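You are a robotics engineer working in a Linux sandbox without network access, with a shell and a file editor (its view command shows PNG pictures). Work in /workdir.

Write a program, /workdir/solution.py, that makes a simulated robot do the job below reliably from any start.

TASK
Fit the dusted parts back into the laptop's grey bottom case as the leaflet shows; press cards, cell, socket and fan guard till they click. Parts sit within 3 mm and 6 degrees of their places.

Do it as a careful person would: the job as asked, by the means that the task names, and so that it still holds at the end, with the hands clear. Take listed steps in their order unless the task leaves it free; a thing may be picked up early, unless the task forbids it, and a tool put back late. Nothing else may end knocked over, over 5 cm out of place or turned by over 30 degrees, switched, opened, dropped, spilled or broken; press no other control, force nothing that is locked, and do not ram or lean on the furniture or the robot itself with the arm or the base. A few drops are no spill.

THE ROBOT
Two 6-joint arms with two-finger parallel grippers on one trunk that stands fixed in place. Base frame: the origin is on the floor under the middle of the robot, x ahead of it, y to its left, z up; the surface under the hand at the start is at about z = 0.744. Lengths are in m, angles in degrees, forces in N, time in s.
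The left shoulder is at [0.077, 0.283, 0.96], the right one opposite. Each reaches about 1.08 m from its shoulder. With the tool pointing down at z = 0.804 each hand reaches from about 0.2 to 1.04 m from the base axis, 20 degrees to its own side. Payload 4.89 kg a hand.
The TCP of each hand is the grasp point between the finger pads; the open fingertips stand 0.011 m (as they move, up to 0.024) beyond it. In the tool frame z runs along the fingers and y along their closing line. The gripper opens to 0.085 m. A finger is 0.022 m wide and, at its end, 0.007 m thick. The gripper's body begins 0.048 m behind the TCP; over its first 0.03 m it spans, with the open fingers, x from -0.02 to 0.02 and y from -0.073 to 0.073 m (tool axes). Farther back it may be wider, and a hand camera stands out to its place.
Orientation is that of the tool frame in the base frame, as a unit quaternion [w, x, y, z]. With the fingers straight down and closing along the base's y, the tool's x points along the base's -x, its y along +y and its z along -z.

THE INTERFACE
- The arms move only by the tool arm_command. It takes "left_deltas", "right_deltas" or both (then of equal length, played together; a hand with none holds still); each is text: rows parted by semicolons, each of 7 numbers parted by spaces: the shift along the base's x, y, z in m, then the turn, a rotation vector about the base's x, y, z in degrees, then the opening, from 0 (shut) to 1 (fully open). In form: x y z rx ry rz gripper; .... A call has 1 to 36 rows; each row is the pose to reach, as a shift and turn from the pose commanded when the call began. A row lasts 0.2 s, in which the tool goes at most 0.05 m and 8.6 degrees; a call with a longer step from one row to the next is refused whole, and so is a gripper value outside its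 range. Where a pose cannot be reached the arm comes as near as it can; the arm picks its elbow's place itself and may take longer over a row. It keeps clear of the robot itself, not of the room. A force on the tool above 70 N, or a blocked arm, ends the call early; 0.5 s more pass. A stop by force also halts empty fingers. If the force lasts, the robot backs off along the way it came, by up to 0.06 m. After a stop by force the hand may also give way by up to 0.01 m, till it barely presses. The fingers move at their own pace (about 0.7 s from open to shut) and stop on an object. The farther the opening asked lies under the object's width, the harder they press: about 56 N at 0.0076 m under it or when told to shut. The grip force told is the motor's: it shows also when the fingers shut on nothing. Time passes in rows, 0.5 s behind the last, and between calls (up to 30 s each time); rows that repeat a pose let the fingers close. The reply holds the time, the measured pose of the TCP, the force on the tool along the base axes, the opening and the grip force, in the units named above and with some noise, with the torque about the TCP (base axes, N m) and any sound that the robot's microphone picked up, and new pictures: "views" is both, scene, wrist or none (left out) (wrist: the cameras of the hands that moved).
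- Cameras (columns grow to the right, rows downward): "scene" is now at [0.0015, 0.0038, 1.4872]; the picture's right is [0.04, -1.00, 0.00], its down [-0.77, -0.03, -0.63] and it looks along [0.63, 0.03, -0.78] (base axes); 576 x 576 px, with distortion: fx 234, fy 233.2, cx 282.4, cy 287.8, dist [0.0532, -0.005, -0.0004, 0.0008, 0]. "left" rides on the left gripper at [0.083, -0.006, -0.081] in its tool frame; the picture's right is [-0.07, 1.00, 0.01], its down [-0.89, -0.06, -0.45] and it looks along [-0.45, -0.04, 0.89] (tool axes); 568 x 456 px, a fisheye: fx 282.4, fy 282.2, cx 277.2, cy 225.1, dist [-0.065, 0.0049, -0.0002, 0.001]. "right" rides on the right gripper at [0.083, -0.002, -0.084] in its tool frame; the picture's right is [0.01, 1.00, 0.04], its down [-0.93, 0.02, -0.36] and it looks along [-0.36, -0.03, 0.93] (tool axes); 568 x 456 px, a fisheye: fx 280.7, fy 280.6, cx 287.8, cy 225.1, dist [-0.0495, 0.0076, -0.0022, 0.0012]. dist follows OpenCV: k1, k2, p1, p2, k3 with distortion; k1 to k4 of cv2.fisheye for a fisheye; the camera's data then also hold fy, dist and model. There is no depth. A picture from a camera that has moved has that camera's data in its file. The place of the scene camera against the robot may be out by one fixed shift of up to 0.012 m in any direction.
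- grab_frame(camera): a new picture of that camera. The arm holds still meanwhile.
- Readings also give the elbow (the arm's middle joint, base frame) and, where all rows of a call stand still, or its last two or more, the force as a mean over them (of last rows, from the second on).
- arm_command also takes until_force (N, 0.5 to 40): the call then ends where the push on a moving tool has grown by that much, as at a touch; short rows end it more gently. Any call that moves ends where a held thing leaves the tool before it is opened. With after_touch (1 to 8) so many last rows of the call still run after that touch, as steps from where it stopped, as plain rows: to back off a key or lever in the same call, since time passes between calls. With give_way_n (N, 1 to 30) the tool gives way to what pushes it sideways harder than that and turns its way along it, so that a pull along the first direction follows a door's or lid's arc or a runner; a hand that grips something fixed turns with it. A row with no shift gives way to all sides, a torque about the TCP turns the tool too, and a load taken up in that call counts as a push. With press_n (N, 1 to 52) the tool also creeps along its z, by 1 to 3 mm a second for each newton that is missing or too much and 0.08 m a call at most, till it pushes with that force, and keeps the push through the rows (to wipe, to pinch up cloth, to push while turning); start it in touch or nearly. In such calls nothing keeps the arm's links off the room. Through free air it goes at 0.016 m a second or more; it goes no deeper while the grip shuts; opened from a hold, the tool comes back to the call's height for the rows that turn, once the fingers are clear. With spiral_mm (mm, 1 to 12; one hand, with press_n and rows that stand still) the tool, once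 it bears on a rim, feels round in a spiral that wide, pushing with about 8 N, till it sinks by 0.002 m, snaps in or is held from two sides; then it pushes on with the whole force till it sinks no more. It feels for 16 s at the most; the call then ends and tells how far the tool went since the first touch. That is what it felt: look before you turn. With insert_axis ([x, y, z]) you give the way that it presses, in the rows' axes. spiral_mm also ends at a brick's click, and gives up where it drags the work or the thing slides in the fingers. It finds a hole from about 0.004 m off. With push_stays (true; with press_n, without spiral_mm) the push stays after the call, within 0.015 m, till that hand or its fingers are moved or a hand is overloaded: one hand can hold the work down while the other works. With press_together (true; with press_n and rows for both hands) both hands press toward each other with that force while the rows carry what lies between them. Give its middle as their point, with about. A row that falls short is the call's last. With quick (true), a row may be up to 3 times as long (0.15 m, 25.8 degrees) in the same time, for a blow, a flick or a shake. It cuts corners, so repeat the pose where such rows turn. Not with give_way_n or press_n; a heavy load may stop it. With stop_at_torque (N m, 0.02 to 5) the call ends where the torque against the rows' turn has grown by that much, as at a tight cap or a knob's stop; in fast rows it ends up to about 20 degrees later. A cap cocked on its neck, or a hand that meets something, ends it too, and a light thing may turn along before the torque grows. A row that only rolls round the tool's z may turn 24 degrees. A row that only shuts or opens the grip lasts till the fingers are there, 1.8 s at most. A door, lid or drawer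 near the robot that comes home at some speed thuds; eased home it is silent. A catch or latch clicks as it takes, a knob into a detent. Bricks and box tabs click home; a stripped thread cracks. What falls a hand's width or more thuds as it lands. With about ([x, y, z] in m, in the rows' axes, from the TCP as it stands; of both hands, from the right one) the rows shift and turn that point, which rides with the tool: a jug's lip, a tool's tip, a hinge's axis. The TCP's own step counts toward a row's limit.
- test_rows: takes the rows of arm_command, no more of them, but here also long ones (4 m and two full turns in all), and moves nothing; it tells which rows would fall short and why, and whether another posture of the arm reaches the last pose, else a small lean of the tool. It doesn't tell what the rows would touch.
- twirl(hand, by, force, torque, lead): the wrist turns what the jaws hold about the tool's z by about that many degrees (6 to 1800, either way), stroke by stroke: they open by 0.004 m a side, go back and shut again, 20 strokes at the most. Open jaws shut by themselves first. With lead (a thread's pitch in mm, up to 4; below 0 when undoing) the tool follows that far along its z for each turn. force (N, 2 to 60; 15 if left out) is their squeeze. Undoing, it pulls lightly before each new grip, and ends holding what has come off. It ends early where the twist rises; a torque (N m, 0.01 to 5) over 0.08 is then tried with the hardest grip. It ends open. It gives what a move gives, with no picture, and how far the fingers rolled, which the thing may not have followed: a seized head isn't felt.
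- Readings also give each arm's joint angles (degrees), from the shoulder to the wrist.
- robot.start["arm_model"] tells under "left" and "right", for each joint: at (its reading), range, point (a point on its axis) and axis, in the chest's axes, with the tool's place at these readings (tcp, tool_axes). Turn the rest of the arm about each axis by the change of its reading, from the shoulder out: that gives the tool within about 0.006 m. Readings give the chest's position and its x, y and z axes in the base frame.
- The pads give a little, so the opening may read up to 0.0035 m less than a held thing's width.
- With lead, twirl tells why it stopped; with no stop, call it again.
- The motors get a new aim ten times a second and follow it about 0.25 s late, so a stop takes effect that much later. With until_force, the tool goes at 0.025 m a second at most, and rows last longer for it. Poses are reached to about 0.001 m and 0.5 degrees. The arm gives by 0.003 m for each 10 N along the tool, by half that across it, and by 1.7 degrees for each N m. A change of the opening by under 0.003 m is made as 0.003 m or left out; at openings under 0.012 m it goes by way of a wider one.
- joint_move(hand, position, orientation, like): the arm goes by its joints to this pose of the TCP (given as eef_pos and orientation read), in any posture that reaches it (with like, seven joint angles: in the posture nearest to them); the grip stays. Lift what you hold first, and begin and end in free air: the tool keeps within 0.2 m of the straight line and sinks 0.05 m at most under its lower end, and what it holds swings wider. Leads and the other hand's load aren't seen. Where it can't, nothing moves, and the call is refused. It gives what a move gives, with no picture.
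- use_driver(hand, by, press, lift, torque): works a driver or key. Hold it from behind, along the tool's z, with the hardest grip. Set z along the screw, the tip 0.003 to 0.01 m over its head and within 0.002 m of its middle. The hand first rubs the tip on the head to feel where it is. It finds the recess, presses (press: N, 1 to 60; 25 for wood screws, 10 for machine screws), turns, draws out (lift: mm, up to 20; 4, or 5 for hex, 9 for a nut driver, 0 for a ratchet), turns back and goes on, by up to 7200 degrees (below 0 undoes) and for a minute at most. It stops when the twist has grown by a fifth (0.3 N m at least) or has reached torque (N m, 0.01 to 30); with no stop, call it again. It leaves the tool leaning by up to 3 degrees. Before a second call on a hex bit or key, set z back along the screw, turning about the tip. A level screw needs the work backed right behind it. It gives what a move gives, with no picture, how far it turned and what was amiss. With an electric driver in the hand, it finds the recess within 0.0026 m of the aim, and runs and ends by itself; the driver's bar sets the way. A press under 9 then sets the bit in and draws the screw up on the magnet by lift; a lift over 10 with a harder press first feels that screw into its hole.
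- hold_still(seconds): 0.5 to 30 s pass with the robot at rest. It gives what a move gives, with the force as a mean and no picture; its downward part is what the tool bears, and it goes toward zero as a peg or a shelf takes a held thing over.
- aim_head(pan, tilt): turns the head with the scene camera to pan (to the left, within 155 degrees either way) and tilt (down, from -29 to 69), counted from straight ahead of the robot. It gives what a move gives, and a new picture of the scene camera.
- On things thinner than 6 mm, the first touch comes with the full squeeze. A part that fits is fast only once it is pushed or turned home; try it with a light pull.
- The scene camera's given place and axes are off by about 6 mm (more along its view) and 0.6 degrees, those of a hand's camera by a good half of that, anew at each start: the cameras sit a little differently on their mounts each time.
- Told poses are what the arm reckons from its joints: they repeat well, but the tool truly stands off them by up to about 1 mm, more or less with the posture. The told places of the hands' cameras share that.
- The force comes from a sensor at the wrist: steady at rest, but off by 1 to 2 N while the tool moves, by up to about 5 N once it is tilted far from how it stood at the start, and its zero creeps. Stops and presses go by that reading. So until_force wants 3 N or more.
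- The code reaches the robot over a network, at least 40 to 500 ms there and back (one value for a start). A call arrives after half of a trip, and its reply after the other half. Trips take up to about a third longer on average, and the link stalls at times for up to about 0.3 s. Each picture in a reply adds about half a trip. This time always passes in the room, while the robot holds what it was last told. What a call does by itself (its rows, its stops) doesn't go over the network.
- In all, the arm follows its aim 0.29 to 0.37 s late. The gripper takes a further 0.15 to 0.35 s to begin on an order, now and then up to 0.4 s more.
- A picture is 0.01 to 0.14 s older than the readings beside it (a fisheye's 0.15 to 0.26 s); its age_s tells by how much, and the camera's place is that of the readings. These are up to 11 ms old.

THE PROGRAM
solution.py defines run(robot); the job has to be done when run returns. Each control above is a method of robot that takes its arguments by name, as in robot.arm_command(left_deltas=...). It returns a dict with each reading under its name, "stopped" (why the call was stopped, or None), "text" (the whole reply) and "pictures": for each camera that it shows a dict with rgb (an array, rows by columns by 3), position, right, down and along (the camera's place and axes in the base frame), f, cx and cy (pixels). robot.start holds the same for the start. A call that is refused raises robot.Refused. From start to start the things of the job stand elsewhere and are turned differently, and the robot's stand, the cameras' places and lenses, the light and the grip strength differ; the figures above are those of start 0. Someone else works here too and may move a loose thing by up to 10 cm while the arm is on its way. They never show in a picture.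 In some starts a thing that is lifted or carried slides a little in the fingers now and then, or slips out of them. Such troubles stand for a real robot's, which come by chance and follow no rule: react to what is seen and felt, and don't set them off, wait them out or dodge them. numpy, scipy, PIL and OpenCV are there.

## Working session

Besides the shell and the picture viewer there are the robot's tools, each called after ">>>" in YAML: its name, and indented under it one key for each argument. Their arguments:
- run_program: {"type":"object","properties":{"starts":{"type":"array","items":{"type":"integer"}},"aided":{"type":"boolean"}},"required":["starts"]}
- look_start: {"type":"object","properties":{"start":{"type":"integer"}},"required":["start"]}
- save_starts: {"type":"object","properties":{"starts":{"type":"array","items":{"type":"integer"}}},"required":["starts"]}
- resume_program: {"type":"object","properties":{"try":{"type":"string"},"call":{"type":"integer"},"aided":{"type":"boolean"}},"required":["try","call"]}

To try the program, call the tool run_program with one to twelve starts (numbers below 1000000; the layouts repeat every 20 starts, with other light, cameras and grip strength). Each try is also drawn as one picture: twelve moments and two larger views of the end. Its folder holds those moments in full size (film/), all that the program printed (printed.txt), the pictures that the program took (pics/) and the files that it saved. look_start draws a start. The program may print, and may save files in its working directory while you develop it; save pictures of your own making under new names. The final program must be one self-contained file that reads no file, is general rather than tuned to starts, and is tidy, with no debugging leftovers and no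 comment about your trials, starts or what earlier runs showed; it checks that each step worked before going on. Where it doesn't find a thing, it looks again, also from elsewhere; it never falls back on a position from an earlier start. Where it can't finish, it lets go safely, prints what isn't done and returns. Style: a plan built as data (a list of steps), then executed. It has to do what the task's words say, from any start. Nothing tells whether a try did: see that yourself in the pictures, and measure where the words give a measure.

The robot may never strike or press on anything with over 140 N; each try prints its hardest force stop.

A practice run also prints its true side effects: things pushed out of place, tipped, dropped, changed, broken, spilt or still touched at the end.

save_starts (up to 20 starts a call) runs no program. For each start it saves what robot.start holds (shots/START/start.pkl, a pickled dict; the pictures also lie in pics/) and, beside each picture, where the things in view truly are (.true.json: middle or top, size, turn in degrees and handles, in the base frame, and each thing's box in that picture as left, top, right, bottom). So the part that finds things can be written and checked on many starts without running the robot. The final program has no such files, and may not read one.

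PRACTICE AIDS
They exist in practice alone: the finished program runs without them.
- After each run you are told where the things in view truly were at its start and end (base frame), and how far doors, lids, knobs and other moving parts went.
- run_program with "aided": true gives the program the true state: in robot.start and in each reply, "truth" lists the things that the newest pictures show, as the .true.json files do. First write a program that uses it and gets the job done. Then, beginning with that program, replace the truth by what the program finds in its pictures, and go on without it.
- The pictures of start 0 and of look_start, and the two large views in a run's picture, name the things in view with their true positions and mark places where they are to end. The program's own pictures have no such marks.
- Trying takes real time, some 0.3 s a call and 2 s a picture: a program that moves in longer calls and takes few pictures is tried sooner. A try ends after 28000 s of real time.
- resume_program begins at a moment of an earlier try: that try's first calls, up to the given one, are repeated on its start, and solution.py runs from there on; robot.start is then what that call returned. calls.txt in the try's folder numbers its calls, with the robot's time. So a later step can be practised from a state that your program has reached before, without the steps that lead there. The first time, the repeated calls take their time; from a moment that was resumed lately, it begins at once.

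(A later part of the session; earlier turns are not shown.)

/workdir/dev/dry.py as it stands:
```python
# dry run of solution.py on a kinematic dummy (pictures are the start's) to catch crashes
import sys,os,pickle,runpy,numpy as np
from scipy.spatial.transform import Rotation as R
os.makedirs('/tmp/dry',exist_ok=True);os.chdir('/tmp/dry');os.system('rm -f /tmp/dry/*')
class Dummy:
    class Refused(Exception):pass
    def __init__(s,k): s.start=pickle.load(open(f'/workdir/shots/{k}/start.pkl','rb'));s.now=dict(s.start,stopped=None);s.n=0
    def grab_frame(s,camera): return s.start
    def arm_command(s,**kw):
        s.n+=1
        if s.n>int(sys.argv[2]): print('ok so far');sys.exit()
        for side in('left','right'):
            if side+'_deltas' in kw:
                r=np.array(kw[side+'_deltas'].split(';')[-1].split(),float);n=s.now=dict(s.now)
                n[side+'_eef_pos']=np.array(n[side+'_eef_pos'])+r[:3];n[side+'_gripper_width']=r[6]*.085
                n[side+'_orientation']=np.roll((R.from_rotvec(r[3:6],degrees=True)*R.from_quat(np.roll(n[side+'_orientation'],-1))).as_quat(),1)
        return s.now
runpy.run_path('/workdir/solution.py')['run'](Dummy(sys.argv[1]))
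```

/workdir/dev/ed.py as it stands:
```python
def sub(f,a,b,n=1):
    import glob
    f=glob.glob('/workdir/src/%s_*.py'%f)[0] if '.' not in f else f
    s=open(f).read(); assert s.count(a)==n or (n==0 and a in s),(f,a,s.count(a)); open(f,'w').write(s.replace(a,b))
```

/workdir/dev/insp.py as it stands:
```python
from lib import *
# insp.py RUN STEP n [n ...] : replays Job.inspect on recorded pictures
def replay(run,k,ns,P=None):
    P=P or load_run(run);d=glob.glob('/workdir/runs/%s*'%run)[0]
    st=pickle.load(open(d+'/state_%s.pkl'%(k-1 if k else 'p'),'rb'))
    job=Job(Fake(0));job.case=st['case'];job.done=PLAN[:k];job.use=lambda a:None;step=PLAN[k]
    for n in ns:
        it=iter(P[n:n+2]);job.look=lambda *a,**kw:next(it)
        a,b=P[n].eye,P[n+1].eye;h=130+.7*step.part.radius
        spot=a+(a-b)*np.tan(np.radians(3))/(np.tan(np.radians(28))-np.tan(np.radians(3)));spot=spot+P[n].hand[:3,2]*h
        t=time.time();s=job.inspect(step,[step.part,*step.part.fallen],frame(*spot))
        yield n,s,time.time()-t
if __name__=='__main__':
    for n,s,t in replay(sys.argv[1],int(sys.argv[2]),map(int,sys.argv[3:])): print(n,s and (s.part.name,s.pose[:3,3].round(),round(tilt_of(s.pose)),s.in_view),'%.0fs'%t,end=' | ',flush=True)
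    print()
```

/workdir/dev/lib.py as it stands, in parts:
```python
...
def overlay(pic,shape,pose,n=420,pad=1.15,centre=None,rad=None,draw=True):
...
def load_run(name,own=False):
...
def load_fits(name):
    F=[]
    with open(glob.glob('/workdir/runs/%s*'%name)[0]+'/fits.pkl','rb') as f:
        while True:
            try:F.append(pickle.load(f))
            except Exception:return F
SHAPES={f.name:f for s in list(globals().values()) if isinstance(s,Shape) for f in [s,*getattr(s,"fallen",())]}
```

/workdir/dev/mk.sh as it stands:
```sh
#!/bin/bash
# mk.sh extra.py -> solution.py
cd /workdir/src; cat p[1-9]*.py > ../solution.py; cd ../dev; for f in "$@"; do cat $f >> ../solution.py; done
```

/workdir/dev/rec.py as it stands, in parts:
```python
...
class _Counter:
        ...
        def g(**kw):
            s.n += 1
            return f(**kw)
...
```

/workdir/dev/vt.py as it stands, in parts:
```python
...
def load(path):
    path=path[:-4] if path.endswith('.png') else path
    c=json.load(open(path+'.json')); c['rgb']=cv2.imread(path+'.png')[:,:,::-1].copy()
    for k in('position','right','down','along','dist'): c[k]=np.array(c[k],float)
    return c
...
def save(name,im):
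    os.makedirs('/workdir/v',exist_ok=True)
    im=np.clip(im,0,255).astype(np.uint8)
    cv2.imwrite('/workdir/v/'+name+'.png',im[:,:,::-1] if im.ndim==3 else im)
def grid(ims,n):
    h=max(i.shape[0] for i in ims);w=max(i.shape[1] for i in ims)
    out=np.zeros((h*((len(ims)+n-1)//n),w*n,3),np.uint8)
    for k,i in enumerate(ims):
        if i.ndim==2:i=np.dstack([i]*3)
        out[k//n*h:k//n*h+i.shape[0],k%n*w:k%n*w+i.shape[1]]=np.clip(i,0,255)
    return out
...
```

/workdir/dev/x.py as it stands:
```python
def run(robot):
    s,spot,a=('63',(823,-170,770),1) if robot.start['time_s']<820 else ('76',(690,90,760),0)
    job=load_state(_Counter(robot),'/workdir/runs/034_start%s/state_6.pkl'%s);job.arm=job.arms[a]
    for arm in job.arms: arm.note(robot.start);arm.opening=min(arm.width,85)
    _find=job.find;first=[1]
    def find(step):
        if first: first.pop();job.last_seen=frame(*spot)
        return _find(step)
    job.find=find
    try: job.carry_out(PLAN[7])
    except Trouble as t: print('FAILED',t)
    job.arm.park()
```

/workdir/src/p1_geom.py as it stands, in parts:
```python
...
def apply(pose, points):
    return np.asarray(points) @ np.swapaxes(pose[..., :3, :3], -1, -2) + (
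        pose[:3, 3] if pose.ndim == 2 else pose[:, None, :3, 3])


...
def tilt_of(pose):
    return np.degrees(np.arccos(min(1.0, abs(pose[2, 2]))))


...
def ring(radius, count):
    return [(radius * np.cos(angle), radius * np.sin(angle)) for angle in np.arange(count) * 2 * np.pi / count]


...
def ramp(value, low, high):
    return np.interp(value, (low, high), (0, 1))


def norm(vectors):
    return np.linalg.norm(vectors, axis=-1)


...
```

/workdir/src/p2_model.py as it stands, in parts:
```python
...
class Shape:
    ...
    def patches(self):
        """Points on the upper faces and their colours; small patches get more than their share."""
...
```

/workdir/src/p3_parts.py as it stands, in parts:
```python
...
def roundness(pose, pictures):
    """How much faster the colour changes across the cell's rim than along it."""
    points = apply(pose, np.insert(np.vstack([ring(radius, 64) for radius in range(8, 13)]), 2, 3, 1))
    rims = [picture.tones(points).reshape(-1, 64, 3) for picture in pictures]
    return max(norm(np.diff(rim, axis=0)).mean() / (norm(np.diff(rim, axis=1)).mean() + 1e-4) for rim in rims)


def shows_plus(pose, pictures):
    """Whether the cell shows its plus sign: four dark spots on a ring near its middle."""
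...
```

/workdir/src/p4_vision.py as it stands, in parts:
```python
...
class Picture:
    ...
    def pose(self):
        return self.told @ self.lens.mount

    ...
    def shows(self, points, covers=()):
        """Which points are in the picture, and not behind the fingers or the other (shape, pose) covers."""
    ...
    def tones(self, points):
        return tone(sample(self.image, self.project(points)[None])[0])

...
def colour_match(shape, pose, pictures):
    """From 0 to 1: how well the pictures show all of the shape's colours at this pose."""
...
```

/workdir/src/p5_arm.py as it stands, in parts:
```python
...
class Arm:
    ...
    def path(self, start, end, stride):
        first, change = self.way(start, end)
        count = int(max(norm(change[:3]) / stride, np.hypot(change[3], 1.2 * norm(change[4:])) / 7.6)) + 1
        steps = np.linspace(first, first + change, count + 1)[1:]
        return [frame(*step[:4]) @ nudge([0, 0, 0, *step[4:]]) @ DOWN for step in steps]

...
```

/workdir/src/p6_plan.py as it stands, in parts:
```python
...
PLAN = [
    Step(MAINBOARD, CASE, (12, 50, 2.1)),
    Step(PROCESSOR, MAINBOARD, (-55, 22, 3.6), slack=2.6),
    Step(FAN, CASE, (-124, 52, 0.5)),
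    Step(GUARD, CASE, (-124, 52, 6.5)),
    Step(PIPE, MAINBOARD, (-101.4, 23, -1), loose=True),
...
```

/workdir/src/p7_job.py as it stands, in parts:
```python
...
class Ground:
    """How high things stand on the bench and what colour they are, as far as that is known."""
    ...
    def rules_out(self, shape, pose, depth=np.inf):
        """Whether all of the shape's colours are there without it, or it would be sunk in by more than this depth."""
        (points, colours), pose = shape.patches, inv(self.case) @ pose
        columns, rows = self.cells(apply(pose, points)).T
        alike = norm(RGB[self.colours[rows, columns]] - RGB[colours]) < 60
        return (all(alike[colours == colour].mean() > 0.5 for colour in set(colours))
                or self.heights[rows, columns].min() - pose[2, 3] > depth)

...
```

```bash
cd /workdir/dev; cat > t39.py <<'E'
from lib import *
out=[]
for d in sorted(glob.glob('/workdir/runs/0[234]*')):
    run=d.split('/')[-1]
    if int(run[:3]) not in (25,28,34,39,40,41) or not os.path.exists(d+'/fits.pkl'): continue
    F=[f for f in load_fits(run) if f[0]=='measure' and f[1].startswith('cell') and f[3]>.33]
    if not F: continue
    P=load_run(run);sts=glob.glob(d+'/state_[67].pkl');g=Ground(pickle.load(open(sts[0],'rb'))['case'],PLAN[:7])
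    for f in F:
        pics=[P[n] for n,_ in f[2]];pose=pics[0].pose@f[2][0][1];face=SHAPES[f[1]];s=f[3]*colour_match(face,pose,pics)**.5
        if s<.33 or g.rules_out(face,pose,3.5) or not all(p.shows(apply(pose,face.patches[0])).mean()>.45 for p in pics): continue
        plus=shows_plus(pose,pics)
        if plus==bool(face.roll): continue
        points = apply(pose, np.insert(np.vstack([ring(radius, 64) for radius in range(4, 14)]), 2, 3, 1))
        out.append((run,pics[0].n,bool(face.roll),s,tilt_of(pose),np.array([p.tones(points).reshape(-1,64,3) for p in pics]),overlay(pics[0],face,pose,120,2)))
pickle.dump(out,open('cells2.pkl','wb'));print(len(out))
E
python t39.py; cat > t40.py <<'E'
from lib import *
D=pickle.load(open('cells2.pkl','rb'))
def v1(R): return max(norm(np.diff(r[4:9],axis=0)).mean()/(norm(np.diff(r[4:9],axis=1)).mean()+1e-4) for r in R)
def v2(R):
    o=[]
    for r in R:
        r=r[4:9];a=norm(np.diff(r,axis=0)).mean(0);b=norm(r-np.roll(r,1,1)).mean(0)
        o.append(np.exp(np.mean(np.log((a+.005)/(b+.005)))))
    return max(o)
def v3(R): return min(norm(r[:4]-np.median(r[:4],(0,1))).mean() for r in R)
D.sort(key=lambda d:-d[3]*min(v1(d[5])-1.2,2.2));seen=set();ims=[]
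for d in D:
    k=d[0],d[1],d[2]
    if k in seen or (v1(d[5])>4 and d[3]>.55): continue
    seen.add(k);im=cv2.resize(d[6],(150,150));cv2.putText(im,'%s s%d r%.1f'%('U' if d[2] else 'C',100*d[3],v1(d[5])),(2,14),0,.5,(255,255,0));cv2.putText(im,'%.1f p%.2f t%d'%(v2(d[5]),v3(d[5]),d[4]),(2,144),0,.5,(255,255,0));ims.append(im)
save('a',grid(ims[:48],12))
E
python t40.py
```

```text
285
```

View /workdir/v/a.png

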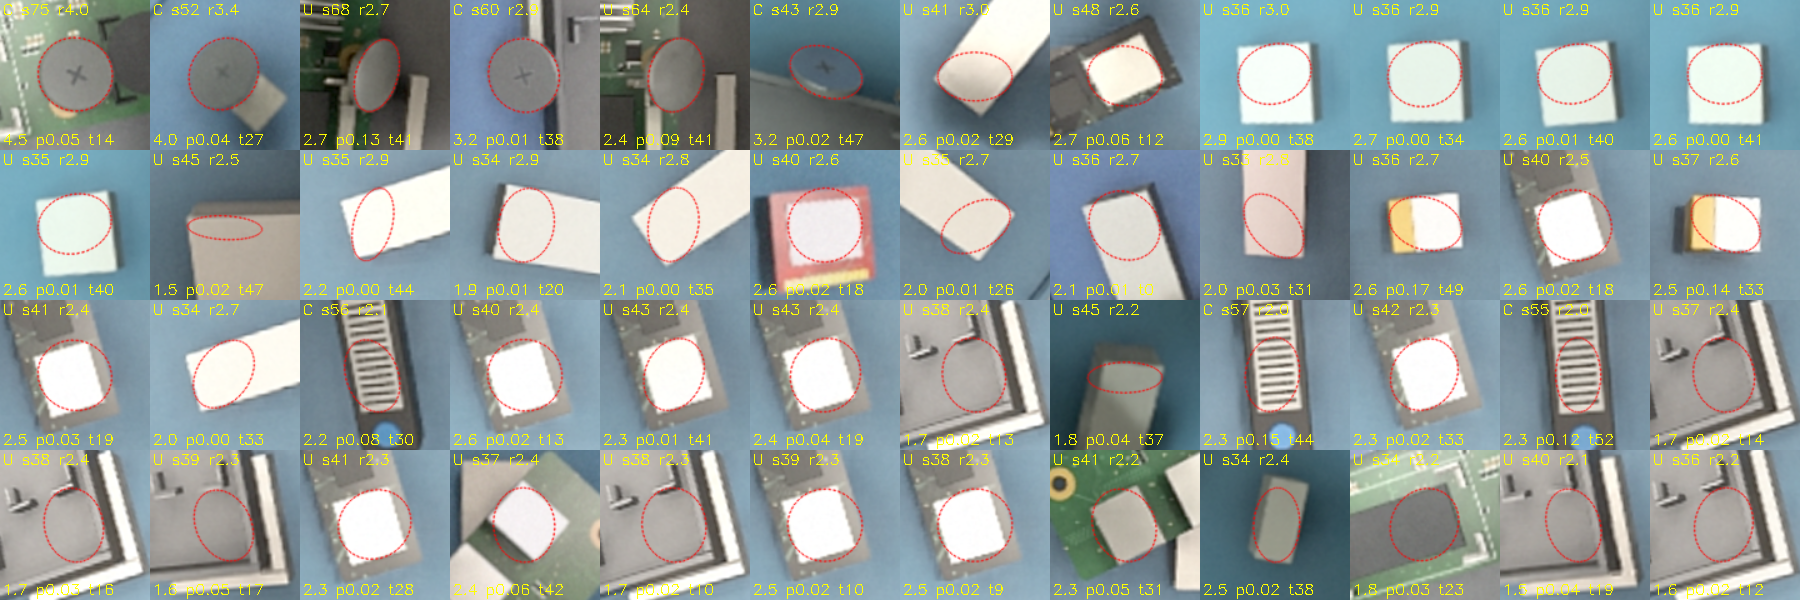

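```bash
cd /workdir/dev; python - <<'E'
from ed import sub
sub('p3','''roll=114, least=0.35,
                 test=lambda *view: ramp(roundness(*view), 1.2, 3.4) * (not shows_plus(*view)))])''','''roll=114, least=0.4,
                 test=lambda *view: np.interp(roundness(*view), (1.7, 2.3, 3.4), (0, 0.68, 1)) * (not shows_plus(*view)))])''')
E
./mk.sh rec.py x.py; python insp.py 040_start63 7 0 3 9 11 45 47
```

```text
0 ('cell, upside down', array([ 823., -164.,  759.]), 41, True) 6s | 3 None 6s | 9 ('cell, upside down', array([710., -50., 757.]), 70, True) 6s | 11 None 6s | 45 None 5s | 47 None 6s | 
```

>>> resume_program:
  try: "034_start63"
  call: 403

```text
start 63: the program ran to its end; ended at 1228 s after 142 calls; force stops 0; side effects: none; picture: runs/042_start63/film.png
truly, at the start (base frame, m): dusted mainboard middle [0.764, 0.004, 0.767], turned 84.0 degrees; laptop processor middle [0.655, -0.051, 0.756], turned -105.0 degrees; copper heat pipe middle [0.773, 0.12, 0.753], turned -90.0 degrees; laptop fan middle [0.701, 0.191, 0.751], turned -85.0 degrees; laptop battery middle [0.875, -0.516, 0.752], turned 85.0 degrees; laptop disk middle [0.793, -0.472, 0.76], turned 89.0 degrees; laptop speaker middle [0.709, -0.419, 0.752], turned 127.0 degrees; laptop speaker middle [0.677, -0.563, 0.752], turned 3.0 degrees; port board middle [0.766, -0.592, 0.758], turned 25.0 degrees; steel fan guard middle [0.687, 0.078, 0.756], turned 79.0 degrees; laptop memory card middle [0.658, -0.137, 0.756], turned 119.0 degrees; laptop memory card middle [0.654, -0.235, 0.756], turned 78.0 degrees; wireless card middle [0.642, -0.311, 0.756], turned -85.0 degrees; flash card middle [0.639, -0.377, 0.756], turned -75.0 degrees; clock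 cell middle [0.664, 0.008, 0.756], turned 82.0 degrees; charging socket middle [0.648, -0.531, 0.752], turned 94.0 degrees
truly, at the end (base frame, m): dusted mainboard middle [0.873, -0.22, 0.761], turned -94.0 degrees; laptop processor middle [0.899, -0.166, 0.759], turned -94.0 degrees; copper heat pipe middle [0.903, -0.12, 0.759], turned -94.0 degrees; laptop fan middle [0.884, -0.084, 0.756], turned -94.0 degrees; laptop battery middle [0.875, -0.516, 0.752], turned 85.0 degrees; laptop disk middle [0.793, -0.472, 0.76], turned 89.0 degrees; laptop speaker middle [0.709, -0.48, 0.752], turned 127.0 degrees; laptop speaker middle [0.677, -0.563, 0.752], turned 3.0 degrees; port board middle [0.766, -0.592, 0.758], turned 25.0 degrees; steel fan guard middle [0.884, -0.084, 0.76], turned 86.0 degrees; laptop memory card middle [0.847, -0.241, 0.758], turned -94.0 degrees; laptop memory card middle [0.903, -0.244, 0.758], turned -94.0 degrees; wireless card middle [0.642, -0.311, 0.756], turned -85.0 degrees; flash card middle [0.639, -0.377, 0.756], turned -75.0 degrees; clock cell middle [0.822, -0.164, 0.758], turned 9.0 degrees; charging socket middle [0.649, -0.531, 0.752], turned 94.0 degrees
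The cell: the fingers missed it.
The cell isn't to be seen.
FAILED failed
```

```bash
cd /workdir/dev; python lg.py 042
```

```text
== 042_start63 0 fitted 908 s
cell : see#0 71/71 ..4 more.. see#11 94/92 @cell, upside down at [-146 -120 -3] tilt 68 r w20 lean 60 stand6.1 RELAY b8.7 **the fingers missed it** see#15 39/38 ..15 more.. see#64 43/41 t=1217 FAILED
```

```bash
cd /workdir/dev; python - <<'E'
from ed import sub
sub('p3','(1.7, 2.3, 3.4), (0, 0.68, 1)','(1.8, 2.1, 3.6), (0, 0.63, 1)')
sub('p3','''across the cell's rim than along it."""
''','''across the cell's rim than along it."""
    if tilt_of(pose) > 55:      # edge-on, any line would pass for it
        return 0.0
''')
E
./mk.sh rec.py x.py; cp ../runs/034_start63/state_6.pkl ../runs/042_start63/; python insp.py 042_start63 7 0 11
```

```text
0 ('cell, upside down', array([ 823., -164.,  759.]), 41, True) 8s | 11 None 10s | 
```

>>> resume_program:
  try: "034_start63"
  call: 403

```text
start 63: the program ran to its end; ended at 927 s after 51 calls; force stops 0; side effects: none; picture: runs/043_start63/film.png
truly, at the start (base frame, m): dusted mainboard middle [0.764, 0.004, 0.767], turned 84.0 degrees; laptop processor middle [0.655, -0.051, 0.756], turned -105.0 degrees; copper heat pipe middle [0.773, 0.12, 0.753], turned -90.0 degrees; laptop fan middle [0.701, 0.191, 0.751], turned -85.0 degrees; laptop battery middle [0.875, -0.516, 0.752], turned 85.0 degrees; laptop disk middle [0.793, -0.472, 0.76], turned 89.0 degrees; laptop speaker middle [0.709, -0.419, 0.752], turned 127.0 degrees; laptop speaker middle [0.677, -0.563, 0.752], turned 3.0 degrees; port board middle [0.766, -0.592, 0.758], turned 25.0 degrees; steel fan guard middle [0.687, 0.078, 0.756], turned 79.0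 degrees; laptop memory card middle [0.658, -0.137, 0.756], turned 119.0 degrees; laptop memory card middle [0.654, -0.235, 0.756], turned 78.0 degrees; wireless card middle [0.642, -0.311, 0.756], turned -85.0 degrees; flash card middle [0.639, -0.377, 0.756], turned -75.0 degrees; clock cell middle [0.664, 0.008, 0.756], turned 82.0 degrees; charging socket middle [0.648, -0.531, 0.752], turned 94.0 degrees
truly, at the end (base frame, m): dusted mainboard middle [0.873, -0.221, 0.761], turned -94.0 degrees; copper heat pipe middle [0.902, -0.12, 0.759], turned -94.0 degrees; laptop fan middle [0.884, -0.085, 0.756], turned -94.0 degrees; laptop battery middle [0.875, -0.516, 0.752], turned 85.0 degrees; laptop disk middle [0.793, -0.472, 0.76], turned 89.0 degrees; laptop speaker middle [0.709, -0.419, 0.752], turned 127.0 degrees; laptop speaker middle [0.677, -0.563, 0.752], turned 3.0 degrees; port board middle [0.766, -0.592, 0.758], turned 25.0 degrees; steel fan guard middle [0.884, -0.085, 0.76], turned 86.0 degrees; laptop memory card middle [0.847, -0.241, 0.758], turned -94.0 degrees; laptop memory card middle [0.903, -0.245, 0.758], turned -94.0 degrees; wireless card middle [0.642, -0.311, 0.756], turned -85.0 degrees; flash card middle [0.639, -0.377, 0.756], turned -75.0 degrees; clock cell middle [0.905, -0.302, 0.758], turned -120.0 degrees; charging socket middle [0.649, -0.531, 0.752], turned 94.0 degrees; blue plug middle [0.582, -0.69, 0.745], turned -38.0 degrees
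```

```bash
cd /workdir/dev; python lg.py 043
```

```text
== 043_start63 1 fitted 921 s
cell : see#0 71/71 r w20 lean 48 stand8.2 RELAY b30.5 see#4 91/82 r w20 stand4.7 v2.0 chec#10(-0.2 0.1 1.6) snap@16/3 t=923
```

```bash
cd /workdir/dev; ./mk.sh rec.py drop.py; timeout 300 python dry.py 0 20; rm -rf ../runs/00[5-9]*/pics ../runs/01*/pics ../runs/02*/pics
```

```text
ok so far
```

>>> run_program:
  starts: [112,113,114,115,116,117,118,119,125,126,127,128]
  aided: true

```text
start 112: the program ran to its end; ended at 2869 s after 1279 calls; force stops 1, the hardest at 70 N; side effects: none; picture: runs/044_start112/film.png
truly, at the start (base frame, m): dusted mainboard middle [0.616, 0.376, 0.762], turned 29.0 degrees; laptop processor middle [0.593, 0.2, 0.751], turned 84.0 degrees; copper heat pipe middle [0.676, 0.392, 0.748], turned 95.0 degrees; laptop fan middle [0.589, 0.42, 0.746], turned 35.0 degrees; laptop battery middle [0.881, -0.202, 0.747], turned 96.0 degrees; laptop disk middle [0.776, -0.204, 0.754], turned -72.0 degrees; laptop speaker middle [0.636, -0.301, 0.746], turned 178.0 degrees; laptop speaker middle [0.685, -0.218, 0.746], turned 176.0 degrees; port board middle [0.794, -0.296, 0.754], turned -85.0 degrees; steel fan guard middle [0.601, 0.334, 0.751], turned -85.0 degrees; laptop memory card middle [0.602, 0.122, 0.751], turned 102.0 degrees; laptop memory card middle [0.614, 0.015, 0.751], turned 74.0 degrees; wireless card middle [0.619, -0.057, 0.751], turned -63.0 degrees; flash card middle [0.631, -0.12, 0.751], turned -66.0 degrees; clock cell middle [0.591, 0.256, 0.751], turned 92.0 degrees; charging socket middle [0.691, -0.279, 0.747], turned 34.0 degrees
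truly, at the end (base frame, m): dusted mainboard middle [0.832, 0.066, 0.755], turned -85.0 degrees; laptop processor middle [0.848, 0.123, 0.754], turned -85.0 degrees; copper heat pipe middle [0.845, 0.17, 0.754], turned -85.0 degrees; laptop fan middle [0.82, 0.203, 0.751], turned -85.0 degrees; laptop battery middle [0.726, 0.123, 0.754], turned -85.0 degrees; laptop disk middle [0.74, -0.035, 0.755], turned -84.0 degrees; laptop speaker middle [0.674, 0.177, 0.751], turned 95.0 degrees; laptop speaker middle [0.692, -0.047, 0.751], turned -85.0 degrees; port board middle [0.829, -0.059, 0.753], turned -85.0 degrees; steel fan guard middle [0.82, 0.203, 0.755], turned -85.0 degrees; laptop memory card middle [0.866, 0.048, 0.753], turned -84.0 degrees; laptop memory card middle [0.81, 0.042, 0.753], turned -85.0 degrees; wireless card middle [0.793, 0.135, 0.753], turned -85.0 degrees; flash card middle [0.815, -0.014, 0.753], turned -85.0 degrees; charging socket middle [0.886, -0.057, 0.752], turned -83.0 degrees; blue plug middle [0.623, -0.538, 0.739], turned -15.0 degrees
FAILED cell
FAILED battery

start 113: the program ran to its end; ended at 1813 s after 880 calls; force stops 0; side effects: none; picture: runs/044_start113/film.png
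truly, at the start (base frame, m): dusted mainboard middle [0.571, 0.182, 0.765], turned 21.0 degrees; laptop processor middle [0.526, 0.003, 0.754], turned -115.0 degrees; copper heat pipe middle [0.631, 0.166, 0.751], turned -22.0 degrees; laptop fan middle [0.54, 0.254, 0.749], turned -5.0 degrees; laptop battery middle [0.786, -0.434, 0.75], turned 91.0 degrees; laptop disk middle [0.685, -0.368, 0.758], turned -144.0 degrees; laptop speaker middle [0.615, -0.446, 0.75], turned -168.0 degrees; laptop speaker middle [0.561, -0.389, 0.75], turned -33.0 degrees; port board middle [0.663, -0.5, 0.757], turned -11.0 degrees; steel fan guard middle [0.546, 0.141, 0.754], turned -90.0 degrees; laptop memory card middle [0.526, -0.077, 0.754], turned 70.0 degrees; laptop memory card middle [0.526, -0.175, 0.754], turned 100.0 degrees; wireless card middle [0.535, -0.253, 0.754], turned 67.0 degrees; flash card middle [0.532, -0.316, 0.754], turned 78.0 degrees; clock cell middle [0.53, 0.065, 0.754], turned -82.0 degrees; charging socket middle [0.516, -0.437, 0.75], turned 89.0 degrees
truly, at the end (base frame, m): dusted mainboard middle [0.753, -0.144, 0.759], turned -89.0 degrees; laptop processor middle [0.774, -0.088, 0.757], turned -89.0 degrees; copper heat pipe middle [0.774, -0.041, 0.757], turned -90.0 degrees; laptop fan middle [0.752, -0.008, 0.754], turned -89.0 degrees; laptop battery middle [0.653, -0.079, 0.755], turned -89.0 degrees; laptop disk middle [0.654, -0.238, 0.759], turned -89.0 degrees; laptop speaker middle [0.605, -0.246, 0.755], turned 91.0 degrees; laptop speaker middle [0.604, -0.022, 0.755], turned -89.0 degrees; port board middle [0.74, -0.269, 0.756], turned -89.0 degrees; steel fan guard middle [0.752, -0.008, 0.758], turned -89.0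 degrees; laptop memory card middle [0.729, -0.166, 0.756], turned -90.0 degrees; laptop memory card middle [0.785, -0.166, 0.756], turned -89.0 degrees; wireless card middle [0.72, -0.072, 0.756], turned -89.0 degrees; flash card middle [0.73, -0.223, 0.756], turned -89.0 degrees; clock cell middle [0.791, -0.223, 0.756], turned -50.0 degrees; charging socket middle [0.797, -0.273, 0.755], turned -90.0 degrees

start 114: the program ran to its end; ended at 1581 s after 858 calls; force stops 0; side effects: none; picture: runs/044_start114/film.png
truly, at the start (base frame, m): dusted mainboard middle [0.646, 0.353, 0.76], turned 71.0 degrees; laptop processor middle [0.624, 0.208, 0.749], turned 77.0 degrees; copper heat pipe middle [0.716, 0.384, 0.746], turned 92.0 degrees; laptop fan middle [0.63, 0.45, 0.744], turned -147.0 degrees; laptop battery middle [0.886, -0.201, 0.746], turned 92.0 degrees; laptop disk middle [0.775, -0.194, 0.753], turned 10.0 degrees; laptop speaker middle [0.639, -0.178, 0.745], turned 80.0 degrees; laptop speaker middle [0.676, -0.303, 0.745], turned 125.0 degrees; port board middle [0.791, -0.296, 0.752], turned -88.0 degrees; laptop memory card middle [0.625, 0.127, 0.749], turned -81.0 degrees; laptop memory card middle [0.625, 0.033, 0.749], turned 106.0 degrees; wireless card middle [0.63, -0.047, 0.749], turned -74.0 degrees; flash card middle [0.631, -0.12, 0.749], turned -78.0 degrees; clock cell middle [0.615, 0.268, 0.749], turned -68.0 degrees; charging socket middle [0.618, -0.277, 0.745], turned -41.0 degrees; blue work tray middle [0.753, 0.073, 0.742], turned -88.0 degrees
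truly, at the end (base frame, m): dusted mainboard middle [0.847, 0.064, 0.754], turned -88.0 degrees; laptop processor middle [0.867, 0.12, 0.752], turned -88.0 degrees; copper heat pipe middle [0.865, 0.168, 0.752], turned -87.0 degrees; laptop fan middle [0.842, 0.201, 0.749], turned -88.0 degrees; laptop battery middle [0.745, 0.127, 0.751], turned -87.0 degrees; laptop disk middle [0.751, -0.032, 0.754], turned -88.0 degrees; laptop speaker middle [0.702, -0.042, 0.75], turned 93.0 degrees; laptop speaker middle [0.694, 0.182, 0.75], turned 92.0 degrees; port board middle [0.838, -0.06, 0.751], turned -88.0 degrees; steel fan guard middle [0.842, 0.201, 0.753], turned 92.0 degrees; laptop memory card middle [0.824, 0.041, 0.752], turned -87.0 degrees; laptop memory card middle [0.88, 0.044, 0.752], turned -87.0 degrees; wireless card middle [0.812, 0.135, 0.752], turned -88.0 degrees; flash card middle [0.826, -0.016, 0.752], turned -88.0 degrees; blue plug middle [0.613, -0.464, 0.738], turned 30.0 degrees; red plug middle [0.673, -0.481, 0.739], turned 2.0 degrees

start 115: the program ran to its end; ended at 2095 s after 981 calls; force stops 0; side effects: lap tray was pushed out of place; picture: runs/044_start115/film.png
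truly, at the start (base frame, m): dusted mainboard middle [0.853, 0.365, 0.766], turned 175.0 degrees; laptop processor middle [0.623, 0.178, 0.756], turned -89.0 degrees; copper heat pipe middle [0.709, 0.365, 0.753], turned -84.0 degrees; laptop fan middle [0.628, 0.419, 0.751], turned 52.0 degrees; laptop battery middle [0.897, -0.24, 0.753], turned 102.0 degrees; laptop disk middle [0.796, -0.207, 0.76], turned 109.0 degrees; laptop speaker middle [0.663, -0.196, 0.752], turned 12.0 degrees; laptop speaker middle [0.733, -0.244, 0.752], turned -50.0 degrees; port board middle [0.818, -0.323, 0.759], turned 73.0 degrees; steel fan guard middle [0.625, 0.319, 0.756], turned 103.0 degrees; laptop memory card middle [0.629, 0.096, 0.756], turned -89.0 degrees; laptop memory card middle [0.639, 0.0, 0.756], turned -89.0 degrees; wireless card middle [0.655, -0.072, 0.756], turned -99.0 degrees; flash card middle [0.657, -0.136, 0.756], turned -61.0 degrees; clock cell middle [0.619, 0.242, 0.756], turned 84.0 degrees; charging socket middle [0.678, -0.277, 0.752], turned 28.0 degrees
truly, at the end (base frame, m): dusted mainboard middle [0.813, 0.056, 0.766], turned -83.0 degrees; laptop processor middle [0.828, 0.113, 0.764], turned -83.0 degrees; copper heat pipe middle [0.833, 0.156, 0.761], turned -94.0 degrees; laptop fan middle [0.975, 0.104, 0.756], turned -87.0 degrees; laptop battery middle [0.998, -0.327, 0.753], turned 98.0 degrees; laptop disk middle [0.9, -0.258, 0.76], turned 105.0 degrees; laptop speaker middle [0.767, -0.268, 0.752], turned 9.0 degrees; laptop speaker middle [0.834, -0.321, 0.752], turned -53.0 degrees; port board middle [0.914, -0.405, 0.759], turned 69.0 degrees; steel fan guard middle [0.975, 0.104, 0.76], turned 93.0 degrees; laptop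 memory card middle [0.848, 0.038, 0.764], turned -83.0 degrees; wireless card middle [0.768, -0.144, 0.756], turned -103.0 degrees; flash card middle [0.845, -0.04, 0.758], turned -83.0 degrees; clock cell middle [0.905, -0.019, 0.753], turned -99.0 degrees; charging socket middle [0.777, -0.35, 0.752], turned 25.0 degrees; blue plug middle [0.67, -0.475, 0.745], turned -11.0 degrees
FAILED memory card
FAILED cell
FAILED flash card

start 116: the program ran to its end; ended at 1581 s after 874 calls; force stops 0; side effects: none; picture: runs/044_start116/film.png
truly, at the start (base frame, m): dusted mainboard middle [0.682, 0.264, 0.758], turned -84.0 degrees; laptop processor middle [0.619, 0.126, 0.747], turned 103.0 degrees; copper heat pipe middle [0.708, 0.319, 0.744], turned 89.0 degrees; laptop fan middle [0.621, 0.342, 0.742], turned -7.0 degrees; laptop battery middle [0.937, -0.282, 0.743], turned 93.0 degrees; laptop disk middle [0.815, -0.274, 0.75], turned 36.0 degrees; laptop speaker middle [0.686, -0.252, 0.742], turned -155.0 degrees; laptop speaker middle [0.707, -0.342, 0.742], turned 96.0 degrees; port board middle [0.848, -0.357, 0.749], turned -125.0 degrees; steel fan guard middle [0.63, 0.259, 0.746], turned -84.0 degrees; laptop memory card middle [0.635, 0.049, 0.746], turned 123.0 degrees; laptop memory card middle [0.643, -0.052, 0.746], turned -97.0 degrees; wireless card middle [0.659, -0.137, 0.746], turned 109.0 degrees; flash card middle [0.662, -0.199, 0.746], turned -82.0 degrees; clock cell middle [0.616, 0.189, 0.746], turned -85.0 degrees; charging socket middle [0.621, -0.292, 0.737], turned 145.0 degrees
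truly, at the end (base frame, m): dusted mainboard middle [0.864, 0.001, 0.751], turned -83.0 degrees; laptop processor middle [0.879, 0.059, 0.749], turned -83.0 degrees; copper heat pipe middle [0.874, 0.105, 0.749], turned -83.0 degrees; laptop fan middle [0.848, 0.136, 0.747], turned -83.0 degrees; laptop battery middle [0.757, 0.054, 0.748], turned -83.0 degrees; laptop disk middle [0.776, -0.104, 0.751], turned -83.0 degrees; laptop speaker middle [0.727, -0.117, 0.747], turned -83.0 degrees; laptop speaker middle [0.702, 0.106, 0.747], turned 97.0 degrees; port board middle [0.864, -0.125, 0.748], turned -84.0 degrees; steel fan guard middle [0.848, 0.136, 0.75], turned -83.0 degrees; laptop memory card middle [0.843, -0.024, 0.749], turned -82.0 degrees; laptop memory card middle [0.898, -0.017, 0.749], turned -83.0 degrees; wireless card middle [0.823, 0.069, 0.749], turned -83.0 degrees; flash card middle [0.85, -0.08, 0.749], turned -83.0 degrees; clock cell middle [0.91, -0.073, 0.748], turned -51.0 degrees; charging socket middle [0.922, -0.122, 0.748], turned -83.0 degrees

start 117: the program ran to its end; ended at 2734 s after 1259 calls; force stops 0; side effects: none; picture: runs/044_start117/film.png
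truly, at the start (base frame, m): dusted mainboard middle [0.768, 0.314, 0.774], turned 36.0 degrees; laptop processor middle [0.645, 0.128, 0.762], turned -80.0 degrees; copper heat pipe middle [0.756, 0.299, 0.759], turned -91.0 degrees; laptop fan middle [0.676, 0.372, 0.757], turned 15.0 degrees; laptop battery middle [0.881, -0.334, 0.759], turned 83.0 degrees; laptop disk middle [0.791, -0.251, 0.766], turned 13.0 degrees; laptop speaker middle [0.619, -0.349, 0.758], turned -92.0 degrees; laptop speaker middle [0.691, -0.268, 0.758], turned -99.0 degrees; port board middle [0.787, -0.384, 0.765], turned -91.0 degrees; steel fan guard middle [0.667, 0.268, 0.762], turned 91.0 degrees; laptop memory card middle [0.643, 0.052, 0.762], turned -94.0 degrees; laptop memory card middle [0.64, -0.046, 0.762], turned 90.0 degrees; wireless card middle [0.638, -0.125, 0.762], turned 78.0 degrees; flash card middle [0.641, -0.19, 0.762], turned -87.0 degrees; clock cell middle [0.648, 0.189, 0.762], turned 90.0 degrees; charging socket middle [0.665, -0.357, 0.758], turned 121.0 degrees
truly, at the end (base frame, m): dusted mainboard middle [0.866, -0.027, 0.767], turned -91.0 degrees; laptop processor middle [0.889, 0.028, 0.765], turned -92.0 degrees; copper heat pipe middle [0.891, 0.075, 0.765], turned -91.0 degrees; laptop fan middle [0.87, 0.109, 0.762], turned -91.0 degrees; laptop battery middle [0.768, 0.041, 0.764], turned -91.0 degrees; laptop disk middle [0.763, -0.118, 0.767], turned -91.0 degrees; laptop speaker middle [0.721, 0.099, 0.763], turned -92.0 degrees; laptop speaker middle [0.771, 0.094, 0.777], turned -31.0 degrees; port board middle [0.848, -0.152, 0.764], turned -92.0 degrees; steel fan guard middle [0.87, 0.109, 0.766], turned 178.0 degrees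; laptop memory card middle [0.897, -0.05, 0.765], turned -91.0 degrees; laptop memory card middle [0.841, -0.048, 0.765], turned -91.0 degrees; wireless card middle [0.835, 0.046, 0.765], turned -91.0 degrees; flash card middle [0.84, -0.105, 0.765], turned -91.0 degrees; clock cell middle [0.901, -0.107, 0.764], turned -54.0 degrees; charging socket middle [0.905, -0.158, 0.763], turned -91.0 degrees
FAILED speaker

start 118: the program ran to its end; ended at 1842 s after 932 calls; force stops 0; side effects: none; picture: runs/044_start118/film.png
truly, at the start (base frame, m): dusted mainboard middle [0.898, 0.206, 0.772], turned -8.0 degrees; laptop processor middle [0.646, 0.043, 0.763], turned 70.0 degrees; copper heat pipe middle [0.75, 0.212, 0.76], turned -91.0 degrees; laptop fan middle [0.671, 0.268, 0.758], turned -13.0 degrees; laptop battery middle [0.87, -0.414, 0.759], turned -81.0 degrees; laptop disk middle [0.772, -0.375, 0.766], turned 106.0 degrees; laptop speaker middle [0.673, -0.494, 0.758], turned 174.0 degrees; laptop speaker middle [0.69, -0.433, 0.758], turned 82.0 degrees; port board middle [0.781, -0.471, 0.766], turned -91.0 degrees; steel fan guard middle [0.659, 0.177, 0.763], turned -91.0 degrees; laptop memory card middle [0.642, -0.045, 0.763], turned -85.0 degrees; laptop memory card middle [0.635, -0.138, 0.763], turned -70.0 degrees; wireless card middle [0.639, -0.217, 0.763], turned -95.0 degrees; flash card middle [0.633, -0.284, 0.763], turned 91.0 degrees; clock cell middle [0.64, 0.103, 0.763], turned -107.0 degrees; charging socket middle [0.651, -0.406, 0.759], turned -142.0 degrees
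truly, at the end (base frame, m): dusted mainboard middle [0.86, -0.116, 0.767], turned -91.0 degrees; laptop processor middle [0.884, -0.061, 0.766], turned -92.0 degrees; copper heat pipe middle [0.885, -0.013, 0.766], turned -91.0 degrees; laptop fan middle [0.865, 0.021, 0.763], turned -91.0 degrees; laptop battery middle [0.762, -0.046, 0.764], turned -91.0 degrees; laptop disk middle [0.758, -0.206, 0.767], turned -91.0 degrees; laptop speaker middle [0.709, -0.212, 0.763], turned -91.0 degrees; laptop speaker middle [0.716, 0.013, 0.763], turned 89.0 degrees; port board middle [0.843, -0.24, 0.765], turned -91.0 degrees; steel fan guard middle [0.865, 0.021, 0.767], turned -2.0 degrees; laptop memory card middle [0.892, -0.138, 0.765], turned -91.0 degrees; laptop memory card middle [0.836, -0.137, 0.765], turned -92.0 degrees; wireless card middle [0.83, -0.043, 0.765], turned -91.0 degrees; flash card middle [0.834, -0.194, 0.765], turned -91.0 degrees; clock cell middle [0.895, -0.196, 0.765], turned 164.0 degrees; charging socket middle [0.9, -0.245, 0.764], turned -91.0 degrees

start 119: the program ran to its end; ended at 1578 s after 877 calls; force stops 0; side effects: none; picture: runs/044_start119/film.png
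truly, at the start (base frame, m): dusted mainboard middle [0.954, 0.226, 0.768], turned -98.0 degrees; laptop processor middle [0.646, 0.071, 0.763], turned -113.0 degrees; copper heat pipe middle [0.779, 0.208, 0.759], turned 73.0 degrees; laptop fan middle [0.704, 0.303, 0.758], turned -174.0 degrees; laptop battery middle [0.846, -0.396, 0.759], turned 91.0 degrees; laptop disk middle [0.749, -0.322, 0.766], turned 104.0 degrees; laptop speaker middle [0.67, -0.317, 0.758], turned -135.0 degrees; laptop speaker middle [0.636, -0.428, 0.758], turned -20.0 degrees; port board middle [0.726, -0.439, 0.765], turned 176.0 degrees; steel fan guard middle [0.683, 0.205, 0.762], turned 92.0 degrees; laptop memory card middle [0.634, -0.009, 0.762], turned -96.0 degrees; laptop memory card middle [0.63, -0.103, 0.762], turned -123.0 degrees; wireless card middle [0.614, -0.186, 0.762], turned -90.0 degrees; flash card middle [0.614, -0.242, 0.762], turned -120.0 degrees; clock cell middle [0.656, 0.131, 0.762], turned -93.0 degrees; charging socket middle [0.579, -0.425, 0.759], turned 69.0 degrees
truly, at the end (base frame, m): dusted mainboard middle [0.852, -0.104, 0.767], turned -97.0 degrees; laptop processor middle [0.88, -0.052, 0.765], turned -97.0 degrees; copper heat pipe middle [0.886, -0.006, 0.765], turned -97.0 degrees; laptop fan middle [0.87, 0.03, 0.763], turned -97.0 degrees; laptop battery middle [0.762, -0.027, 0.764], turned -97.0 degrees; laptop disk middle [0.741, -0.185, 0.767], turned -97.0 degrees; laptop speaker middle [0.692, -0.185, 0.763], turned -97.0 degrees; laptop speaker middle [0.721, 0.037, 0.763], turned -97.0 degrees; port board middle [0.823, -0.227, 0.764], turned -96.0 degrees; steel fan guard middle [0.87, 0.03, 0.766], turned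 82.0 degrees; laptop memory card middle [0.881, -0.13, 0.765], turned -97.0 degrees; laptop memory card middle [0.825, -0.123, 0.765], turned -97.0 degrees; wireless card middle [0.829, -0.029, 0.765], turned -97.0 degrees; flash card middle [0.819, -0.18, 0.765], turned -97.0 degrees; blue plug middle [0.549, -0.648, 0.751], turned 40.0 degrees; red plug middle [0.592, -0.615, 0.752], turned -7.0 degrees

start 125: the program ran to its end; ended at 1625 s after 852 calls; force stops 0; side effects: none; picture: runs/044_start125/film.png
truly, at the start (base frame, m): dusted mainboard middle [0.955, 0.2, 0.768], turned 136.0 degrees; laptop processor middle [0.699, 0.074, 0.759], turned 93.0 degrees; copper heat pipe middle [0.791, 0.23, 0.756], turned 77.0 degrees; laptop fan middle [0.696, 0.293, 0.754], turned 154.0 degrees; laptop battery middle [0.967, -0.342, 0.755], turned 110.0 degrees; laptop disk middle [0.851, -0.31, 0.762], turned 97.0 degrees; laptop speaker middle [0.731, -0.443, 0.754], turned 45.0 degrees; laptop speaker middle [0.8, -0.393, 0.754], turned 122.0 degrees; port board middle [0.883, -0.45, 0.76], turned 138.0 degrees; steel fan guard middle [0.702, 0.208, 0.758], turned 94.0 degrees; laptop memory card middle [0.701, -0.007, 0.758], turned 83.0 degrees; laptop memory card middle [0.707, -0.11, 0.758], turned 84.0 degrees; wireless card middle [0.718, -0.187, 0.758], turned 85.0 degrees; flash card middle [0.723, -0.247, 0.758], turned -57.0 degrees; clock cell middle [0.692, 0.131, 0.758], turned -99.0 degrees; charging socket middle [0.706, -0.346, 0.755], turned 167.0 degrees
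truly, at the end (base frame, m): dusted mainboard middle [0.927, -0.064, 0.763], turned -86.0 degrees; laptop processor middle [0.944, -0.008, 0.761], turned -86.0 degrees; copper heat pipe middle [0.943, 0.039, 0.761], turned -86.0 degrees; laptop fan middle [0.918, 0.072, 0.759], turned -86.0 degrees; laptop battery middle [0.823, -0.006, 0.76], turned -86.0 degrees; laptop disk middle [0.834, -0.164, 0.763], turned -85.0 degrees; laptop speaker middle [0.786, -0.174, 0.759], turned 94.0 degrees; laptop speaker middle [0.771, 0.049, 0.759], turned 95.0 degrees; port board middle [0.922, -0.19, 0.76], turned -86.0 degrees; steel fan guard middle [0.918, 0.072, 0.762], turned 94.0 degrees; laptop memory card middle [1.021, -0.121, 0.748], turned -86.0 degrees; laptop memory card middle [0.904, -0.088, 0.761], turned -86.0 degrees; wireless card middle [0.889, 0.005, 0.761], turned -86.0 degrees; flash card middle [0.908, -0.145, 0.761], turned -86.0 degrees; charging socket middle [0.979, -0.189, 0.76], turned -86.0 degrees; blue plug middle [0.713, -0.557, 0.747], turned 4.0 degrees
FAILED memory card

start 126: the program ran to its end; ended at 2052 s after 1069 calls; force stops 0; side effects: none; picture: runs/044_start126/film.png
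truly, at the start (base frame, m): dusted mainboard middle [0.689, 0.214, 0.761], turned -83.0 degrees; laptop processor middle [0.671, 0.092, 0.751], turned 90.0 degrees; copper heat pipe middle [0.772, 0.215, 0.745], turned -85.0 degrees; laptop fan middle [0.771, 0.355, 0.746], turned -15.0 degrees; laptop battery middle [0.978, -0.301, 0.748], turned 92.0 degrees; laptop disk middle [0.872, -0.288, 0.755], turned -35.0 degrees; laptop speaker middle [0.764, -0.324, 0.747], turned -22.0 degrees; laptop speaker middle [0.794, -0.392, 0.747], turned -97.0 degrees; port board middle [0.868, -0.387, 0.754], turned 39.0 degrees; laptop memory card middle [0.684, 0.019, 0.751], turned 109.0 degrees; laptop memory card middle [0.689, -0.083, 0.751], turned -77.0 degrees; wireless card middle [0.705, -0.164, 0.751], turned -86.0 degrees; flash card middle [0.708, -0.219, 0.751], turned -86.0 degrees; charging socket middle [0.742, -0.359, 0.747], turned -97.0 degrees; blue work tray middle [0.817, -0.026, 0.744], turned -83.0 degrees
truly, at the end (base frame, m): dusted mainboard middle [0.909, -0.026, 0.756], turned -83.0 degrees; laptop processor middle [0.925, 0.03, 0.754], turned -83.0 degrees; copper heat pipe middle [0.92, 0.078, 0.754], turned -83.0 degrees; laptop fan middle [0.895, 0.108, 0.751], turned -83.0 degrees; laptop battery middle [0.804, 0.026, 0.753], turned -83.0 degrees; laptop disk middle [0.822, -0.132, 0.756], turned -83.0 degrees; laptop speaker middle [0.749, 0.079, 0.752], turned -83.0 degrees; laptop speaker middle [0.801, 0.121, 0.766], turned 12.0 degrees; port board middle [0.911, -0.153, 0.753], turned -83.0 degrees; steel fan guard middle [0.895, 0.108, 0.755], turned -173.0 degrees; laptop memory card middle [0.944, -0.044, 0.754], turned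 -83.0 degrees; laptop memory card middle [0.888, -0.051, 0.754], turned -83.0 degrees; wireless card middle [0.869, 0.041, 0.754], turned -84.0 degrees; flash card middle [0.895, -0.108, 0.754], turned -83.0 degrees; clock cell middle [0.956, -0.1, 0.753], turned 112.0 degrees; blue plug middle [0.724, -0.566, 0.74], turned 22.0 degrees
FAILED speaker

start 127: the program ran to its end; ended at 1726 s after 960 calls; force stops 0; side effects: none; picture: runs/044_start127/film.png
truly, at the start (base frame, m): dusted mainboard middle [0.82, 0.325, 0.775], turned 98.0 degrees; laptop processor middle [0.682, 0.122, 0.764], turned 76.0 degrees; laptop fan middle [0.695, 0.327, 0.759], turned -102.0 degrees; laptop battery middle [0.926, -0.313, 0.76], turned -84.0 degrees; laptop disk middle [0.811, -0.319, 0.768], turned -176.0 degrees; laptop speaker middle [0.715, -0.403, 0.76], turned -47.0 degrees; laptop speaker middle [0.677, -0.282, 0.76], turned 13.0 degrees; port board middle [0.805, -0.397, 0.767], turned 74.0 degrees; steel fan guard middle [0.699, 0.25, 0.764], turned -94.0 degrees; laptop memory card middle [0.676, 0.033, 0.764], turned 88.0 degrees; laptop memory card middle [0.68, -0.06, 0.764], turned -87.0 degrees; wireless card middle [0.67, -0.139, 0.764], turned -99.0 degrees; flash card middle [0.672, -0.209, 0.764], turned -67.0 degrees; clock cell middle [0.678, 0.178, 0.764], turned -79.0 degrees; charging socket middle [0.65, -0.365, 0.76], turned 130.0 degrees; blue plug middle [0.66, -0.521, 0.753], turned -38.0 degrees
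truly, at the end (base frame, m): dusted mainboard middle [0.899, -0.039, 0.769], turned -91.0 degrees; laptop processor middle [0.922, 0.015, 0.767], turned -91.0 degrees; copper heat pipe middle [0.923, 0.063, 0.767], turned -90.0 degrees; laptop fan middle [0.903, 0.096, 0.764], turned -91.0 degrees; laptop battery middle [0.801, 0.029, 0.765], turned -91.0 degrees; laptop disk middle [0.797, -0.13, 0.769], turned -91.0 degrees; laptop speaker middle [0.747, -0.137, 0.765], turned -91.0 degrees; laptop speaker middle [0.754, 0.088, 0.765], turned 89.0 degrees; port board middle [0.881, -0.163, 0.766], turned -91.0 degrees; steel fan guard middle [0.903, 0.096, 0.768], turned 179.0 degrees; laptop memory card middle [0.93, -0.062, 0.767], turned -91.0 degrees; laptop memory card middle [0.874, -0.06, 0.767], turned -91.0 degrees; wireless card middle [0.868, 0.034, 0.767], turned -91.0 degrees; flash card middle [0.873, -0.117, 0.767], turned -92.0 degrees; clock cell middle [0.934, -0.119, 0.766], turned 32.0 degrees; blue plug middle [0.66, -0.521, 0.753], turned -38.0 degrees

start 128: the program ran to its end; ended at 1598 s after 867 calls; force stops 0; side effects: none; picture: runs/044_start128/film.png
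truly, at the start (base frame, m): dusted mainboard middle [0.793, 0.161, 0.758], turned -14.0 degrees; laptop processor middle [0.627, 0.051, 0.748], turned 70.0 degrees; copper heat pipe middle [0.751, 0.215, 0.744], turned 85.0 degrees; laptop fan middle [0.68, 0.268, 0.743], turned -111.0 degrees; laptop battery middle [0.841, -0.39, 0.744], turned 84.0 degrees; laptop disk middle [0.731, -0.336, 0.751], turned -48.0 degrees; laptop speaker middle [0.627, -0.404, 0.743], turned 164.0 degrees; laptop speaker middle [0.594, -0.452, 0.743], turned 12.0 degrees; port board middle [0.722, -0.462, 0.75], turned 115.0 degrees; steel fan guard middle [0.66, 0.182, 0.747], turned 82.0 degrees; laptop memory card middle [0.622, -0.023, 0.747], turned -109.0 degrees; laptop memory card middle [0.611, -0.124, 0.747], turned 87.0 degrees; wireless card middle [0.607, -0.21, 0.747], turned -87.0 degrees; flash card middle [0.605, -0.271, 0.747], turned -84.0 degrees; clock cell middle [0.635, 0.111, 0.747], turned 79.0 degrees; charging socket middle [0.559, -0.144, 0.738], turned 90.0 degrees
truly, at the end (base frame, m): dusted mainboard middle [0.837, -0.119, 0.752], turned -96.0 degrees; laptop processor middle [0.864, -0.066, 0.75], turned -96.0 degrees; copper heat pipe middle [0.87, -0.018, 0.75], turned -96.0 degrees; laptop fan middle [0.852, 0.016, 0.748], turned -95.0 degrees; laptop battery middle [0.744, -0.044, 0.749], turned -95.0 degrees; laptop disk middle [0.728, -0.202, 0.752], turned -96.0 degrees; laptop speaker middle [0.678, -0.204, 0.748], turned 85.0 degrees; laptop speaker middle [0.702, 0.018, 0.748], turned 85.0 degrees; port board middle [0.811, -0.242, 0.749], turned -96.0 degrees; steel fan guard middle [0.852, 0.016, 0.751], turned 85.0 degrees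; laptop memory card middle [0.866, -0.144, 0.75], turned -96.0 degrees; laptop memory card middle [0.811, -0.138, 0.75], turned -96.0 degrees; wireless card middle [0.812, -0.044, 0.75], turned -96.0 degrees; flash card middle [0.805, -0.195, 0.75], turned -96.0 degrees; clock cell middle [0.866, -0.201, 0.749], turned 76.0 degrees; charging socket middle [0.867, -0.252, 0.749], turned -96.0 degrees
review speaker
```

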